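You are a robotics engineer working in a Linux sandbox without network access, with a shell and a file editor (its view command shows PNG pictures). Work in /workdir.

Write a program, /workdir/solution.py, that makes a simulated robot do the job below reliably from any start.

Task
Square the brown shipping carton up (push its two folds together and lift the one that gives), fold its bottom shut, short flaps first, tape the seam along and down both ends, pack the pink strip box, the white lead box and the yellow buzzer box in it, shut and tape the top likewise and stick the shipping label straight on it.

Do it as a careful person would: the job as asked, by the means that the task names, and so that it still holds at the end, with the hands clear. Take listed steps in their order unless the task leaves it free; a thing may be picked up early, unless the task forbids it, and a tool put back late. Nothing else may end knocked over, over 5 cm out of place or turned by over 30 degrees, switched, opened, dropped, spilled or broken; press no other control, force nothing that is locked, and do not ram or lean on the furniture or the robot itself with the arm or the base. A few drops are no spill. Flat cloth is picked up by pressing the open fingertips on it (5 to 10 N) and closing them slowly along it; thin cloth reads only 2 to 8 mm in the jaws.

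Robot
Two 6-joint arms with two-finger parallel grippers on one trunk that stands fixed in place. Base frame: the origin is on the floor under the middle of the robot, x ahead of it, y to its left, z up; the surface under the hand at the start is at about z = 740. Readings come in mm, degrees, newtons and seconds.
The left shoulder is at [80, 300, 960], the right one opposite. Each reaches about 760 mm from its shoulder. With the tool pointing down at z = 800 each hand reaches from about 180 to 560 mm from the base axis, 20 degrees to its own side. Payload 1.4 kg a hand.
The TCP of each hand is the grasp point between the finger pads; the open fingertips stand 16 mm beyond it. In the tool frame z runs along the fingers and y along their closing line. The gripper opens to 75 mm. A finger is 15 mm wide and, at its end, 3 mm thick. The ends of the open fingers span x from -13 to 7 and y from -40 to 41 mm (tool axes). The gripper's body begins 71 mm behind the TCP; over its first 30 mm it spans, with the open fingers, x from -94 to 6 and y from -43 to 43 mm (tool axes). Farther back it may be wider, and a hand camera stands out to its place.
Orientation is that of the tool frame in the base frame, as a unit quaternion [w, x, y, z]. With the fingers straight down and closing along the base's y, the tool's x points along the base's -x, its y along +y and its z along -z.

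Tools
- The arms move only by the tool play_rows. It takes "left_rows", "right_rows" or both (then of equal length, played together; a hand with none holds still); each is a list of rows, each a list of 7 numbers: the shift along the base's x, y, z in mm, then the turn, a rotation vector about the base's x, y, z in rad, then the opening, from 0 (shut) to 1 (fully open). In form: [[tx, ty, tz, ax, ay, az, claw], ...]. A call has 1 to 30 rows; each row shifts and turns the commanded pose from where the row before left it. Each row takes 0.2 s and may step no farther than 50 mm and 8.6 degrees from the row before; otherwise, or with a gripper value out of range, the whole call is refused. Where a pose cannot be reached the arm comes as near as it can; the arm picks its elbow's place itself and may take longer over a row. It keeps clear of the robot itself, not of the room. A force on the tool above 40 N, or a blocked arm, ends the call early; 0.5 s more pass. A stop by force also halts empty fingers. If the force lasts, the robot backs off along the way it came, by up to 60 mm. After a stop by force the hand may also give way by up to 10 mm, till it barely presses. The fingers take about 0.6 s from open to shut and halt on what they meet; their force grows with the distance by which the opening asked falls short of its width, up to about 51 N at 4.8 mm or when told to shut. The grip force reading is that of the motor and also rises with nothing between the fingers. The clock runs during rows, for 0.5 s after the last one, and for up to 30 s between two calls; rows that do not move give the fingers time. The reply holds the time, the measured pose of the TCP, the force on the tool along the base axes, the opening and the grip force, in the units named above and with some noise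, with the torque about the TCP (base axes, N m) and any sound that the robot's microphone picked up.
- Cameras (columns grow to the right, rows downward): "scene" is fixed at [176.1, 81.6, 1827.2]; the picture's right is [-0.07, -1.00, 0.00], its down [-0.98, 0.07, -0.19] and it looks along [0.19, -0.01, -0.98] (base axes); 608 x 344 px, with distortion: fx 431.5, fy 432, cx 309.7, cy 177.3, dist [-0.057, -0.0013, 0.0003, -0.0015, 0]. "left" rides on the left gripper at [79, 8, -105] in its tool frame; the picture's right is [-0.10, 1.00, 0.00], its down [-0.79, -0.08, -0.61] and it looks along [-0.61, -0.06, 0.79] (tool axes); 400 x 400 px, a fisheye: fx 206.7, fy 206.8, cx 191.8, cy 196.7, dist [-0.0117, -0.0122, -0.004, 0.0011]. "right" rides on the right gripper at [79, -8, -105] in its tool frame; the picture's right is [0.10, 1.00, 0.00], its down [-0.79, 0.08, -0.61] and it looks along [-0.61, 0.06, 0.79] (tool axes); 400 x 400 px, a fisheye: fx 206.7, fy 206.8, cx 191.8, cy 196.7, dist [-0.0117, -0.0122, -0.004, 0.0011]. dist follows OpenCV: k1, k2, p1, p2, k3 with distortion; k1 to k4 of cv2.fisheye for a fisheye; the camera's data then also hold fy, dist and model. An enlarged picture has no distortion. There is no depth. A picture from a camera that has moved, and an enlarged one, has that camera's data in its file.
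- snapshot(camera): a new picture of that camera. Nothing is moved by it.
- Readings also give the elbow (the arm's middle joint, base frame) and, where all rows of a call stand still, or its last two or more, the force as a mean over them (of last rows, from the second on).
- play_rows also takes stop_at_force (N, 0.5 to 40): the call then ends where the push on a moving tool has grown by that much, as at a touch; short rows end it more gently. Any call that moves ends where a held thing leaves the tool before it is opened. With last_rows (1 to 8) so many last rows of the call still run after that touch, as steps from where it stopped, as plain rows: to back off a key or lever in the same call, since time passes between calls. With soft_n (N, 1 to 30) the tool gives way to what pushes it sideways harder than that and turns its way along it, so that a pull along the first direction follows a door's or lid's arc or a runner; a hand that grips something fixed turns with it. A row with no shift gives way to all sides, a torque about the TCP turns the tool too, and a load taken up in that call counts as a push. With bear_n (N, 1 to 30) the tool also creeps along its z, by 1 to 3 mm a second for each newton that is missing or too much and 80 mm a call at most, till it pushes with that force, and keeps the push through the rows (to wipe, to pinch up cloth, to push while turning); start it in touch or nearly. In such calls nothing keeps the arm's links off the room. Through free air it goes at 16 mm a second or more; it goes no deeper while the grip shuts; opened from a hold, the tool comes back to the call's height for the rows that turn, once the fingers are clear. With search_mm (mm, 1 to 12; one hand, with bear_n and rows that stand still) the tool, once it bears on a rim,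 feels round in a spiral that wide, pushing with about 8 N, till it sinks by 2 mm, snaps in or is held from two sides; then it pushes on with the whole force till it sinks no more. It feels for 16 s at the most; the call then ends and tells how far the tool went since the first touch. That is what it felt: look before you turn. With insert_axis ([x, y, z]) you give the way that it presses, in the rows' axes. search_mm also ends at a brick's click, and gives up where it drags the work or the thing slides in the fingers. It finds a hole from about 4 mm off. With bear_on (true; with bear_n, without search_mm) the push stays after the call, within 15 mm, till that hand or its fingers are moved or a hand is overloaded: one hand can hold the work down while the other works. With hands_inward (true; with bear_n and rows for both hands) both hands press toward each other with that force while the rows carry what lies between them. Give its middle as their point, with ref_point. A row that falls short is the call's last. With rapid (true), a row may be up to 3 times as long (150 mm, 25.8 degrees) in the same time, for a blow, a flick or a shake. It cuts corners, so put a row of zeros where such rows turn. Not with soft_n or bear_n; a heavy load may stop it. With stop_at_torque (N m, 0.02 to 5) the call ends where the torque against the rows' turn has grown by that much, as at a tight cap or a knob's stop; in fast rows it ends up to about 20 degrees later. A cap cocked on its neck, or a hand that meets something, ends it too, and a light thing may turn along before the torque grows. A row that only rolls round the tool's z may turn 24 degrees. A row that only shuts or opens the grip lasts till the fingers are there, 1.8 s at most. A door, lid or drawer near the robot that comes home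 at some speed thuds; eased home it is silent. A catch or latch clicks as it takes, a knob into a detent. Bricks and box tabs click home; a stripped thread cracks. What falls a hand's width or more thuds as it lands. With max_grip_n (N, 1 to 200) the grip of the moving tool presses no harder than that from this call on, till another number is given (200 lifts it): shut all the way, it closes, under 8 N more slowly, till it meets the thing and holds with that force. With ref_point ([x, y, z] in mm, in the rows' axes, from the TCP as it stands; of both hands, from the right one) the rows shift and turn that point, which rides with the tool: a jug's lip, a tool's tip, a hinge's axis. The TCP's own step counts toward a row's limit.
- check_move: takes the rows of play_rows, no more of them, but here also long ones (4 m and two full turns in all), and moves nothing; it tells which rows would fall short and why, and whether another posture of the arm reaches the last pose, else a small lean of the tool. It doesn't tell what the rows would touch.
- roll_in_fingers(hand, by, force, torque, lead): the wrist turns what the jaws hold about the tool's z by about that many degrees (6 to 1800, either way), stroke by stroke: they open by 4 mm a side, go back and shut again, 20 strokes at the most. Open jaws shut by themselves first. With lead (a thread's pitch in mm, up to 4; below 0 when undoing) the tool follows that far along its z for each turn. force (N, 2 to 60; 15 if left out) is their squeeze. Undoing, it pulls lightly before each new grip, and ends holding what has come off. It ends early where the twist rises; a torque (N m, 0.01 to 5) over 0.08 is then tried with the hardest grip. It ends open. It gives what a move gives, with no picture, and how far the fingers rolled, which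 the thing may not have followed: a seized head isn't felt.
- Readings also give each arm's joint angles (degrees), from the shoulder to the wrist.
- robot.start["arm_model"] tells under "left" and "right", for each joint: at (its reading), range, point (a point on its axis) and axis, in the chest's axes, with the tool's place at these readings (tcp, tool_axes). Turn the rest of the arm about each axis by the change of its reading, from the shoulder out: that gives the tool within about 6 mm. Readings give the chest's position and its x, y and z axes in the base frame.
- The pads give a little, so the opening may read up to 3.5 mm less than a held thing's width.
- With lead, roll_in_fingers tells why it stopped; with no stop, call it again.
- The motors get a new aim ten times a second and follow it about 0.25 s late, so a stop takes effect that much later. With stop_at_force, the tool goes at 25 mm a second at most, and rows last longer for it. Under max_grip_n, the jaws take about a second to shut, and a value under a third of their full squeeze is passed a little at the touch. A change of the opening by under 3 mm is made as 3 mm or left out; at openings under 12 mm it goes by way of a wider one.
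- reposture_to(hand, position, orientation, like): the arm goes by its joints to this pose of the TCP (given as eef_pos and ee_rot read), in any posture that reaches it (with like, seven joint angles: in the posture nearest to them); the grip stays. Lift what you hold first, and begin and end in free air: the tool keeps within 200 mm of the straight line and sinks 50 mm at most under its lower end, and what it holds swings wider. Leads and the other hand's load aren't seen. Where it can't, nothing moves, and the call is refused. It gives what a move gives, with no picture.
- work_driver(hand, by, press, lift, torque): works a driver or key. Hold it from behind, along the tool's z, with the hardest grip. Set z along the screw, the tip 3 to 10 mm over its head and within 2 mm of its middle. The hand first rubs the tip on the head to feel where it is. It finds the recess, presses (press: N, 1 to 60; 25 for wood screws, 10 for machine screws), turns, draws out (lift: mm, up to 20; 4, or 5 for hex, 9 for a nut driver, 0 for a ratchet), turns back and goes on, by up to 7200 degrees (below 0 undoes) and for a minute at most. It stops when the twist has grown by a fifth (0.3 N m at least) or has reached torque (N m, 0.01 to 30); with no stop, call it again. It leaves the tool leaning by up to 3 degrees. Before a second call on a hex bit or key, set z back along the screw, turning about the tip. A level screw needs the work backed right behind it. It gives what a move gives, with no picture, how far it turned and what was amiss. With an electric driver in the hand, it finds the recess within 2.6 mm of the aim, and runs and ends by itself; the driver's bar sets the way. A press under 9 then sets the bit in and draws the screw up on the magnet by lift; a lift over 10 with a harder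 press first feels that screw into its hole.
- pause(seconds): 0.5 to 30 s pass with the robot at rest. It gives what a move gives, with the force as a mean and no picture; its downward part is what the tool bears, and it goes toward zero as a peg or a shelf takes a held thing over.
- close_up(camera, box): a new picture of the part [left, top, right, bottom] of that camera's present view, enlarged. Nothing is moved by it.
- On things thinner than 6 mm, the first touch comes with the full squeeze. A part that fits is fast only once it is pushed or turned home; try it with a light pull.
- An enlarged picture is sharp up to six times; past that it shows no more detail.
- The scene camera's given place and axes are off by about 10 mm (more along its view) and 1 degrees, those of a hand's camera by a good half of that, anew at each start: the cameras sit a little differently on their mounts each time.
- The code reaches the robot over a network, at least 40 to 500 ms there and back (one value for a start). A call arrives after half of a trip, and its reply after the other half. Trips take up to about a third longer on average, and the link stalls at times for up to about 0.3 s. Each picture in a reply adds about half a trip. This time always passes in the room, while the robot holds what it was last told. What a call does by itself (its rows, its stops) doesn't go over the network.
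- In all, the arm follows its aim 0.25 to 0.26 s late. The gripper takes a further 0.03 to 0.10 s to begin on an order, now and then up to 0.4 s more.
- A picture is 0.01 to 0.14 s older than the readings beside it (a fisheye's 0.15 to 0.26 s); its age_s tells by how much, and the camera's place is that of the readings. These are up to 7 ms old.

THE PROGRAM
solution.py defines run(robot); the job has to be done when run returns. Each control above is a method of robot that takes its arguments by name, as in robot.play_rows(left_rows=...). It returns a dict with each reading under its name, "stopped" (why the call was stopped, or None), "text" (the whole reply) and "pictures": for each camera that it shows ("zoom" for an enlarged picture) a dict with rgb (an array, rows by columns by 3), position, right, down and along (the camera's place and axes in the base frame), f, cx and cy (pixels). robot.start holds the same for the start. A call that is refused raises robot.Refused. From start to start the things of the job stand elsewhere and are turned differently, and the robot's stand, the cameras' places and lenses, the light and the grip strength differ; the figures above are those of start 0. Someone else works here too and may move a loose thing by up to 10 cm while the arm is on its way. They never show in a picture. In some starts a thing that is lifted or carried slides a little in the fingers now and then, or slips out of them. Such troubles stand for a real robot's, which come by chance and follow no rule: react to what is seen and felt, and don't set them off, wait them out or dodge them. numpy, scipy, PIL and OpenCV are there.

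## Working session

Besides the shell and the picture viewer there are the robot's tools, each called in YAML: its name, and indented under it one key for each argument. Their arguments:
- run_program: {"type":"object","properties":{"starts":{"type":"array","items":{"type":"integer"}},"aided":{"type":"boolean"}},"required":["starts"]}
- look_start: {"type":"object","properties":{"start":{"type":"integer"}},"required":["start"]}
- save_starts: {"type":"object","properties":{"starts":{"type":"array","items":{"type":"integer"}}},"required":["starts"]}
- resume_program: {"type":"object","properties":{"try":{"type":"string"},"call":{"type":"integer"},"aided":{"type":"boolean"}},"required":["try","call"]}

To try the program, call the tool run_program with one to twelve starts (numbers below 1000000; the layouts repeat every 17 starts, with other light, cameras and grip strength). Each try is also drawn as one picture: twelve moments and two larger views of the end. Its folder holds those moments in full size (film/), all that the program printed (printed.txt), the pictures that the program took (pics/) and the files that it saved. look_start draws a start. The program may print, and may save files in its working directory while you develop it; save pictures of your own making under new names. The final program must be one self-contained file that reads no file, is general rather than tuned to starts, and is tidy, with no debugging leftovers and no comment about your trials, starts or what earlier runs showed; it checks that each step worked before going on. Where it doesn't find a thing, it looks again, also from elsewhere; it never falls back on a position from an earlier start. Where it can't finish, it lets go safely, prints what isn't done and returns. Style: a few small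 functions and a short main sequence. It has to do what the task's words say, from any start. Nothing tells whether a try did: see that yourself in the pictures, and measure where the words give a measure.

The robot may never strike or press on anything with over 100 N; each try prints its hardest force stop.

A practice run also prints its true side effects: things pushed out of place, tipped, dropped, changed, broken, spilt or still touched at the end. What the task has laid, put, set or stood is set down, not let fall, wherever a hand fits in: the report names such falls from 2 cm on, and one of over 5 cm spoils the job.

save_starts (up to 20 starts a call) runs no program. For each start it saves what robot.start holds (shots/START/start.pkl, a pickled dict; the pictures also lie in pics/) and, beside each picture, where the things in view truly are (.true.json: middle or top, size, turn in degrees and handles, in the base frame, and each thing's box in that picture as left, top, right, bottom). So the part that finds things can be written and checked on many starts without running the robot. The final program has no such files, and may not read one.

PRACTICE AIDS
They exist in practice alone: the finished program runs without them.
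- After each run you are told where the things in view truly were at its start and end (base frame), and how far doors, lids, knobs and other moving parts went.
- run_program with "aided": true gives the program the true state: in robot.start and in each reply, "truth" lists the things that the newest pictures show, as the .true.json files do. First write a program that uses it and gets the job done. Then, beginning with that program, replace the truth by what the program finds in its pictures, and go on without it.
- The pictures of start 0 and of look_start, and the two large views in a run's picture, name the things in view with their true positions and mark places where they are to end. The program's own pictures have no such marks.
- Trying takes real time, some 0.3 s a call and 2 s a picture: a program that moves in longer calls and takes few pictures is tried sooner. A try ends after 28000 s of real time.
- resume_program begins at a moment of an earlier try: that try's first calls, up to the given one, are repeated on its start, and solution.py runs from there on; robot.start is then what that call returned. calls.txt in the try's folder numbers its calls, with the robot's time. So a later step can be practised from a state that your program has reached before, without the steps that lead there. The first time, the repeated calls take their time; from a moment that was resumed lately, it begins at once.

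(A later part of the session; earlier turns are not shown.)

```bash
cd /workdir && ls && wc -l fin/*.py && cat d.sh && cat fin/job.py
```

```text
L.py
T.py
b.sh
ba.pkl
ba1.py
ba2.py
ba3.py
build.py
c1.py
c2.py
c3.py
cal3.py
cal4.py
calfit.py
calfit2.py
cand.pkl
ck.py
d.sh
dall.sh
des.py
des2.py
dry.py
dshow.sh
ev.sh
fin
fin_117
fin_119
fin_124
fin_126
fin_127
fin_140
fin_146
fin_pre125
final.py
final_v1.py
final_v2.py
fz.py
gh.py
gh2.py
gq.py
k1.py
k2.py
k3.py
k4.py
lay.py
layouts.pkl
layouts.py
legs.py
lg.py
lg.sh
lib.py
lk.py
m.sh
m1.py
m2.py
m3.py
mont.py
mp.py
n1.py
n2.py
n3.py
n4.py
off.py
p_-.pkl
p_g.pkl
p_gB.pkl
p_gL.pkl
p_gb.pkl
p_gf.pkl
p_gs.pkl
pics
q1.py
q2.py
q3.py
runs
s1.py
s2.py
s3.py
s4.py
s5.py
s6.py
s7.py
s8.py
shots
show.sh
sm.py
solution.py
src
start0
strip.py
sub.py
t1.py
t10.py
t11.py
t12.py
t13.py
t14.py
t15.py
t16.py
t17.py
t18.py
t19.py
t2.py
t3.py
t4.py
t5.py
t6.py
t7.py
t8.py
t9.py
t_lab.py
t_lab2.py
tf.py
tp.py
tt.py
tv.py
v1.py
v2.py
v3.py
v4.py
v5.py
v6.py
w1.py
w2.py
w3.py
w4.py
w5.py
wrap.py
ws.sh
   108 fin/cal.py
    32 fin/cam.py
    76 fin/carton.py
   123 fin/dev.py
   399 fin/fold.py
   241 fin/handle.py
   125 fin/hands.py
   377 fin/job.py
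   136 fin/kin.py
    49 fin/mask.py
    71 fin/plan.py
   269 fin/rig.py
   132 fin/see.py
   159 fin/things.py
   115 fin/track.py
   273 fin/world.py
    22 fin/x1.py
    18 fin/x2.py
  2725 total
# d.sh REAL LAST [run step]
cd /workdir; echo "SPY='$SPY'; FILM=${FILM:-0}; REAL=$1; LAST=$2; RESUME=$([ -n "$3" ] && echo "('$3',$4)" || echo None)" > /tmp/conf.py
python3 build.py fin/{kin,cam,plan,rig,mask,cal,see,things,carton,hands,track,world,handle,fold,job,dev}.py /tmp/conf.py
[ -n "$3" ] && python3 -c "
import pickle; print('resume at call',pickle.load(open('/workdir/runs/$3/ck%02d.pkl'%$4,'rb'))['dev']['n'])"; true
from fold import *

TAPE_RUN = {'up': [(126, -52, 25), (126, -34, 25), (126, -16, 25)],
            'over': [(132, -4, 25), (132, 22, 24), (112, 26, 23), (96, 24, 22), (94, 20, 22)],
            'first half': [(92, 14, 22), (65, 14, 21), (35, 14, 20), (5, 14, 18)],
            'second half': [(-25, 14, 6), (-60, 14, -10), (-92, 14, -25)],
            'edge': [(-104, 14, -30)],
            'round': [(-120, 22, -38), (-138, 16, -48), (-138, -16, -55), (-134, -22, -55)],
            'down': [(-126, -22, -55), (-126, -40, -55), (-126, -56, -55)],
            'cut': [(-132, -58, -28)],
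            'away': [(-160, -72, -25)]}
TIPPING = [(0, 882), (15, 898), (30, 903), (45, 898), (60, 880), (72, 855), (80, 835), (82, 819)]
LABEL_ASIDE = -29


def taping_poses(S):
    run = [TAPE_RUN[part][-1] for part in ('second half', 'down', 'away')] + [TAPE_RUN['round'][2], (140, -52, 25)]
    return {'right': [gun_at(S, *step) @ GRIP_TO_TAPE for step in run],
            'left': [end_tool(S, 'left', (80, 0, 3), 34), side_tool(S, (-15, 100, 25)), side_tool(S, (0, 55, 25))]}


def gun_room(S, blocks):
    """How far the running gun and its hand keep from the room, the robot and the arm that holds the carton."""
    start, end = gun_at(S, 150, -52, 25), [gun_at(S, *step) for step in TAPE_RUN['edge'] + TAPE_RUN['round'] + TAPE_RUN['down'][2:]]
    guns, holder = np.vstack([gun_bulk(G) for G in end]), whole_arm('left', side_tool(S, (0, 55, 0)), 0)
    fingers = np.vstack([balls('right', joints_for('right', G @ GRIP_TO_TAPE)[0], 22)[:12] for G in end])
    return min(clearance(gun_bulk(start), blocks[1:]), clearance(guns, blocks[1:], holder) + 12, clearance(fingers, [], holder) - 45)


def run_gun(rig, S, part, pressing=NONE, speed=35):
    """Run the roller along a part of the seam with a force given in the carton's axes; gives S shifted to where the roller felt it."""
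    arm, force = rig.arms['right'], S[:3, :3] @ pressing
    way = units(force)
    for step in TAPE_RUN[part]:
        for _ in range(3):
            rig.firm({'right': [gun_at(S, *step) @ arm.hold]}, {'right': force}, {'right': way}, speed=speed, spin=14 if part == 'cut' else 25)
            if not follow_gun(rig):
                break
        S = shifted(S, way * np.clip(0.7 * way @ (apply(arm.at(), arm.point) - apply(arm.aim, arm.point)), -2, 4))
    gunlog(rig, S, part)  #D
    return S


def straddle_slit(rig):
    """Bring the open left fingertips down on both long flaps; tells whether neither has gone into the slit between them."""
    S = reach(rig, lambda S: {'left': end_tool(S, 'left', (80, 0, 70), 34)}, 1, 'near', 'far')
    check(long_flaps_beyond(rig, 28), 'a long flap stands up')
    slit = 38.5 * np.subtract(*np.sin(np.radians([rig.carton.angles['near'], rig.carton.angles['far']])))
    rig.move({'left': end_tool(S, 'left', (80, slit, 64), 34)}, speed=40)
    rig.settle('left', within=1.5)
    tiplog(rig, 'left', S, 'over')  #D
    rig.move({'left': end_tool(S, 'left', (80, slit / 2, 18), 34)}, push={'left': -6 * Z}, speed=30)
    S = see_carton(rig, 'near', 'far', near=68, far=68)
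    tiplog(rig, 'left', S, 'astride')  #D
    if not long_flaps_beyond(rig, 52):
        lift(rig, 'left', by=52 * Z)
        see_carton(rig, 'near', 'far', near=42, far=42)
        return False
    return True


def hold_shut(rig):
    """Hold the long flaps down with the left hand and bring the gun before the carton's right end."""
    check(any(straddle_slit(rig) for _ in range(3)), 'the long flaps could not be pressed down')
    level = end_tool(rig.carton.S, 'left', (80, 0, 3), 34)
    rig.move({'left': level}, push={'left': -14 * Z}, speed=30)
    tiplog(rig, 'left', rig.carton.S, 'pressed')  #D
    rig.move({'left': level}, {'left': 40 / 75}, rest=2)
    S = see_carton(rig, 'near', 'far', near=90, far=90)
    tiplog(rig, 'left', S, 'level')  #D
    height = apply(inv(S) @ rig.arms['left'].at(), TIP)[2]
    check(long_flaps_beyond(rig, 55) and 0 < height < 17, 'the long flaps are not held shut')
    note_carton(rig, rig.carton.changed(near=90, far=90))
    rig.travel('right', gun_at(S, 160, -30, 25) @ rig.arms['right'].hold)
    follow_gun(rig, 0)
    check((gap(rig.arms['right'].hold, GRIP_TO_TAPE) < vec(20, 11)).all(), 'the tape gun has slid in the fingers')
    return S


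def draw_off(rig, onward):
    """Draw the left hand off the flaps along its fingers, then take it on through these poses."""
    left = rig.arms['left']
    clear = shifted(left.aim, 12 * Z - 22 * left.aim[:3, 2])
    check(any(rig.move({'left': clear}, push={'left': NONE}) for _ in range(3)), 'the left hand does not come off the carton')
    check(any(rig.move({'left': onward}, {'left': 0}) for _ in range(3)), 'the left hand cannot make way')


def lay_tape(rig, S):
    """Tape up the right end, along the seam and down the left end, and cut; the left hand makes way and holds the carton."""
    gunlog(rig, S, 'ready')  #D
    rig.move({'right': [gun_at(S, along, height, 25) @ rig.arms['right'].hold for along, height in ((160, -35), (140, -52))]})
    rig.settle('right')
    run_gun(rig, S, 'up', -5 * X, 25)
    run_gun(rig, S, 'over')
    felt = run_gun(rig, S, 'first half', -6 * Z)
    draw_off(rig, [end_tool(S, 'left', (86, 70, 38), 34), side_tool(S, (-50, 135, 25))])
    felt = run_gun(rig, felt, 'second half', -6 * Z)
    rig.move({'left': [side_tool(S, (-15, 100, 25)), side_tool(S, (0, 55, 25))]})
    rig.move({'left': side_tool(S, (0, 55, 2))}, push={'left': -8 * Z}, speed=40)
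    status(rig, 'holds', ['left'])  #D
    run_gun(rig, felt, 'edge', -6 * Z)
    run_gun(rig, felt, 'round')
    felt = run_gun(rig, felt, 'down', 5 * X, 25)
    run_gun(rig, felt, 'cut', 3 * X)
    rig.relax('right')
    run_gun(rig, felt, 'away', speed=30)
    rig.relax('right')
    status(rig, 'holds', ['left'])  #D
    draw_off(rig, [side_tool(S, (-30, 130, 30))])


def look_at_seam(rig):
    """Pictures of the seam and of both its ends."""
    S = rig.carton.S
    for hand in SIDE:
        bring_camera(rig, hand, apply(S, (-SIDE[hand] * 114, 0, -10)), S[:3, :3] @ unit((-SIDE[hand], 0, 0.6)))
    views = glance(rig, S[:3, 3])
    keep('seam', views, S=S, angles=rig.carton.angles)  #D
    return views


def tape_seam(rig):
    """Tape the seam that is uppermost, along it and down both ends."""
    fold_long_flaps(rig)
    usual = Carton(seam_frame(390, -80, rig.carton.S[2, 3], 45), **rig.carton.angles)
    slide_carton(rig, *site(rig, usual, taping_poses, (0, -4, 4, -8, 8, -12, 12), gun_room))
    go_to_posture(rig, 'left')
    take_gun(rig)
    lift(rig, 'right', by=90 * Z)
    lay_tape(rig, hold_shut(rig))
    go_to_posture(rig, 'left')
    lift(rig, 'right', by=150 * Z)
    rig.travel('right', shifted(rig.things['gun'] @ rig.arms['right'].hold, 70 * Z))
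    follow_gun(rig, 12)
    put(rig, 'gun', rig.things['gun'])
    see_carton(rig)
    views = look_at_seam(rig)
    S = see_carton(rig, 'near', 'far')
    check(long_flaps_beyond(rig, 70), 'the tape does not hold the seam')
    note_carton(rig, rig.carton.changed(near=90, far=90))
    log('    bare', bare_lengths(views, S))  #D
    check((bare_lengths(views, S) < vec(14, 40, 14)).all(), 'the tape does not cover the seam and both its ends')


def tipping_poses(S):
    frames = [pose((*S[:2, 3], z), S[:3, :3] @ turn(X, -angle)) for angle, z in TIPPING[::2] + TIPPING[-1:]]
    return {hand: [clamp_tool(frames[0], hand, 30)] + [clamp_tool(K, hand) for K in frames] + [clamp_tool(frames[-1], hand, 25)] for hand in SIDE}


def tip_over(rig):
    """Tip the carton on its side between both hands."""
    goal, will_do = site(rig, Carton(seam_frame(415, 0, BOTTOM_UP), **rig.carton.angles), tipping_poses)
    slide_carton(rig, goal, will_do)

    def clamps(K, out=0):
        return {hand: clamp_tool(K, hand, out) for hand in SIDE}
    K = reach(rig, lambda S: clamps(shifted(S, -51.5 * Z), 30), 0.73) @ pose(-51.5 * Z)
    rig.move(clamps(K, 12))
    rig.settle(*SIDE)
    rig.move(clamps(K), push={hand: SIDE[hand] * 10 * K[:3, 0] for hand in SIDE}, speed=30)
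    note_carton(rig, Carton(pose((*goal[:2, 3], TABLE + 79), goal[:3, :3] @ turn(X, -90)) @ pose(50.5 * Z), **rig.carton.angles).turned_over())
    way = [pose((*G[:2, 3], z), G[:3, :3] @ turn(X, -angle)) for angle, z in TIPPING for G in [blend(K, goal, angle / 82)]]
    rig.move({hand: [clamps(G)[hand] for G in way] for hand in SIDE}, speed=60)
    status(rig, 'tipped')  #D
    rig.move({hand: [clamps(way[-1], 12)[hand], shifted(clamps(way[-1], 25)[hand], 20 * Z)] for hand in SIDE}, push=dict.fromkeys(SIDE, NONE), speed=60)
    see_carton(rig)
    lift(rig, *SIDE, by=70 * Z)
    go_to_posture(rig, 'right')


def packing_tool(S, name, height=0):
    """The hand with a box at this height over its place in the carton; it leans, as it is wider than the box."""
    (along, lean), off, tilt = BOX_PLACES[name]
    aside = np.sign(lean) * np.interp(height, (48, 130), (16, 6))
    T = S @ pose((along, aside, BOXES[name][2] / 2 - 92 + height), turn(Z, 180)) @ box_grip(BOXES[name], off, tilt)
    T = about(T[:3, 3], S[:3, 1], np.interp(height, (85, 130), (tilt, min(tilt, 0))) - tilt) @ T
    T = about(T[:3, 3], S[:3, 0], np.interp(height, (130, 220), (0, 25))) @ T
    return about(T[:3, 3] + 72 * Z, S[:3, 0], lean * np.interp(height, (48, 130), (1, 0))) @ T


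def packing_poses(S):
    return {'left': [short_tool(S, 'left', 0)] + [packing_tool(S, name, height) for name in BOXES for height in (130, 220)], 'right': [short_tool(S, 'right', 0)]}


def packing_site(rig):
    return site(rig, Carton(seam_frame(385, 45, UPRIGHT), other=90), packing_poses)


def turn_over(rig):
    """Tip the carton on its side, then stand it on its bottom by a top flap."""
    if not rig.carton.angles['other']:
        tip_over(rig)
    if rig.carton.lies():
        stand_up(rig, packing_site(rig)[0], -5)
        rig.move({'left': rig.arms['left'].aim}, {'left': 0.7}, {'left': NONE}, rest=2)
        lift(rig, 'left', by=-55 * rig.arms['left'].aim[:3, 2])
        see_carton(rig, *FLAPS)


def lower_box(rig, name):
    """Lower the held box to the carton's floor; tells whether it got there."""
    left = rig.arms['left']
    S = reach(rig, lambda S: {'left': packing_tool(S, name, 220)}, None)
    rig.move({'left': packing_tool(S, name, 175)}, speed=70)
    for height in (130, 85, 48, 22, -2):
        rig.move({'left': packing_tool(S, name, height)}, speed=70 if height > 30 else 35)
        rig.settle('left', tries=2 if height > 0 else 0)
        status(rig, 'down %d' % height, ['left'])  #D
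        if left.at()[2, 3] > left.aim[2, 3] + 20:
            rig.move({'left': [packing_tool(S, name, back) for back in (48, 85, 130, 175, 220) if back > height]})
            return False
    release(rig, name)
    rig.move({'left': [packing_tool(S, name, height) for height in (35, 85, 130, 175, 200)]})
    return True


def lies_packed(rig, name):
    """Whether the left camera sees a box at its place in the carton."""
    along, lean = BOX_PLACES[name][0]
    top = see_carton(rig) @ pose((along, 36 * np.sign(lean), BOXES[name][2] - 96))
    share = covered([rig.look('left')], {'grey': 1, 'pink': 1, 'lemon': 1}, top, BOXES[name])
    log('    packed %.2f' % share)  #D
    return share > 0.25


def fetch_box(rig, name):
    clear_site(rig)
    return pick(rig, name, packing_grip(rig, name, rig.things[name])[0])


def pack(rig):
    """Set the three boxes down side by side in the carton."""
    for name in [name for name in BOX_PLACES if name in rig.things]:
        if (np.abs(apply(inv(rig.carton.S), rig.things[name][:3, 3])[:2]) > (110, 75)).any():
            check(any(fetch_box(rig, name) for _ in range(4)), 'the %s box could not be picked up' % name)
            check(any(lower_box(rig, name) for _ in range(3)), 'the %s box does not go into the carton' % name)
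            check(lies_packed(rig, name), 'the %s box is not in the carton' % name)
            boxlog(rig)  #D
        del rig.things[name]
        rig.blocks.pop(name, None)


def label_tool(S, grip, back, height):
    return S @ pose((-back, LABEL_ASIDE, height + 2), turn(Z, 180)) @ grip


def label_pull(F, azimuth, pitch):
    """The hand before the label's free end, on it, and peeling it off the feeder."""
    grip = F @ label_grip(azimuth, pitch)
    return [F @ label_grip(azimuth, pitch, -30), grip, shifted(grip, -25 * F[:3, 0] + 20 * Z), shifted(F @ label_grip(azimuth, pitch - 8), -40 * F[:3, 0] + 120 * Z)]


def peel_label(rig, way, deep):
    """Pinch the label's free end so deep and pull; tells whether it has left the feeder."""
    F = reach_thing(rig, 'right', 'label', label_grip(*way, -30), 40 / 75)
    check(F is not None, 'the label feeder has moved')
    rig.move({'right': F @ label_grip(*way, deep)}, speed=40)
    rig.settle('right')
    rig.grip({'right': 0})
    rig.move({'right': label_pull(F, *way)[2:]}, speed=50)
    labellog(rig, 'up')  #D
    return covered([rig.look('right')], {'white': 1}, F, LABEL) < 0.25


def take_label(rig):
    """Slide the carton to where it can be labelled, and pull the label off the feeder."""
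    def pull_ease(way, blocks):
        return ease(rig, 'right', label_pull(rig.things['label'], *way), blocks, 40)

    def poses(S):
        return {'right': [label_tool(S, grip, 23, 110), label_tool(S, grip, 0, 6), label_tool(S, grip, -50, 22)]}
    ways = itertools.product(range(-40, 41, 10), (30, 22, 38, 46))
    way = choose(ways, lambda w: 0.1 * abs(w[0]) + 0.3 * abs(w[1] - 30), lambda w: pull_ease(w, solid(rig, 'label', 'carton')))[0]
    log('label grip', way)  #D
    grip = label_grip(0.82 * way[0], way[1] + 2)
    usual = Carton(seam_frame(400, 20, UPRIGHT, 0), **rig.carton.angles)
    slide_carton(rig, *site(rig, usual, poses, range(-30, 31, 10), lambda S, blocks: pull_ease(way, [blocks[0], Carton(S, **usual.angles).block()])))
    go_to_posture(rig, 'left')
    check(any(peel_label(rig, way, deep) for deep in (14, 11, 9)), 'the label has stayed on its feeder')
    del rig.things['label']
    rig.arms['right'].carry('label', grip, [(*apply(grip, (-3, 0, z)), 42) for z in (40, 90)])


def dab(rig, S, along, across=0):
    """Press the left fingertips on a spot of the label."""
    def spot(height):
        return aimed(apply(S, (along, LABEL_ASIDE + across, height + 5)), -68, 48)
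    rig.travel('left', spot(22), 0)
    rig.move({'left': spot(0)}, push={'left': -7 * Z}, speed=15)
    status(rig, 'dab', ['left'])  #D


def straighten_label(rig, S):
    """Turn the label, which lies on the top without sticking yet, along the seam."""
    right, turned = rig.arms['right'], 0
    if bring_camera(rig, 'left', apply(S, (-30, LABEL_ASIDE - 15, 10))):
        for _ in range(3):
            skew = label_skew(rig.look('left'), S)
            labellog(rig, 'laid')  #D
            if abs(skew) < 1.2:
                break
            turned = np.clip(turned - skew, -10, 10)
            rig.move({'right': label_tool(about(apply(S, (-20, LABEL_ASIDE, 0)), Z, turned) @ S, right.hold, 0, 6)}, speed=20)
            rig.settle('right')


def lay_label(rig):
    """Lay the label on the top, along the seam; the left hand tacks it while the right one lets go."""
    right = rig.arms['right']
    grip = right.hold
    S = reach(rig, lambda S: {'right': label_tool(S, grip, 23, 112)}, None)
    labellog(rig, 'over')  #D
    for back, height in ((23, 85), (15, 60), (5, 35), (0, 15), (0, 6)):
        rig.move({'right': label_tool(S, grip, back, height)}, speed=40)
        rig.settle('right')
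    straighten_label(rig, S)
    dab(rig, S, -40)
    rig.move({'right': shifted(right.aim, 5 * Z)}, {'right': 14 / 75})
    rig.move({'right': shifted(right.aim, 11 * Z - 47 * unit(right.aim[:3, 2] * (1, 1, 0)))}, speed=30)
    right.carry(None)
    go_to_posture(rig, 'right')
    lift(rig, 'left', by=22 * Z)


def stick_label(rig):
    """Stick the label on, press it down all over and see that it sits straight."""
    if 'label' in rig.things:
        take_label(rig)
    if rig.arms['right'].load:
        lay_label(rig)
    for spot in ((0, 0), (42, 0), (42, 22), (0, 22), (-42, 22), (-42, -22), (0, -22), (42, -22)):
        dab(rig, rig.carton.S, *spot)
        lift(rig, 'left', by=22 * Z)
    labellog(rig, 'end')  #D
    label = label_on(look_at_seam(rig), see_carton(rig))
    log('    label at', label is not None and (label[:2, 3], azimuth_of(label[:3, 0])))  #D
    check(label is not None and abs(label[1, 0]) < np.sin(np.radians(9)), 'the label does not sit straight on the top')


def withdraw(rig):
    for hand in SIDE:
        go_to_posture(rig, hand)


def attempt(rig, step, tries=4):
    """Do a step; after a mishap let go, look again and take the step up from where things stand."""
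    for k in range(tries):
        try:
            if k and rig.carton is not None:
                find_carton(rig)
                for name in list(rig.things):
                    with suppress(Failed):
                        locate(rig, name)
            return step(rig)
        except rig.mishaps as mishap:
            log('MISHAP', mishap, 'call', DEV['n'], '' if isinstance(mishap, Failed) else 'CRASH ' + traceback.format_exc()[-700:])  #D
            let_go(rig)
            if k == tries - 1:
                raise Failed(mishap)


STEPS = [(survey, 'finding the things'), (erect, 'squaring the carton up'),
         (fold_bottom_short_flaps, "folding the bottom's short flaps"), (fold_long_flaps, "folding the bottom's long flaps"),
         (tape_seam, 'taping the bottom'), (turn_over, 'turning the carton over'), (pack, 'packing the boxes'),
         (fold_top_short_flaps, "folding the top's short flaps"), (fold_long_flaps, "folding the top's long flaps"),
         (tape_seam, 'taping the top'), (put_gun_back, 'putting the tape gun back'), (stick_label, 'sticking the label on'),
         (withdraw, 'drawing the hands back')]


def run(robot):
    rig = Rig(robot)
    for k, (step, _) in enumerate(STEPS):
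        try:
            attempt(rig, step)
        except Failed as mishap:
            print('Stopped, as %s. Not done: %s.' % (mishap, ', '.join(aim for _, aim in STEPS[k:])))
            return
```

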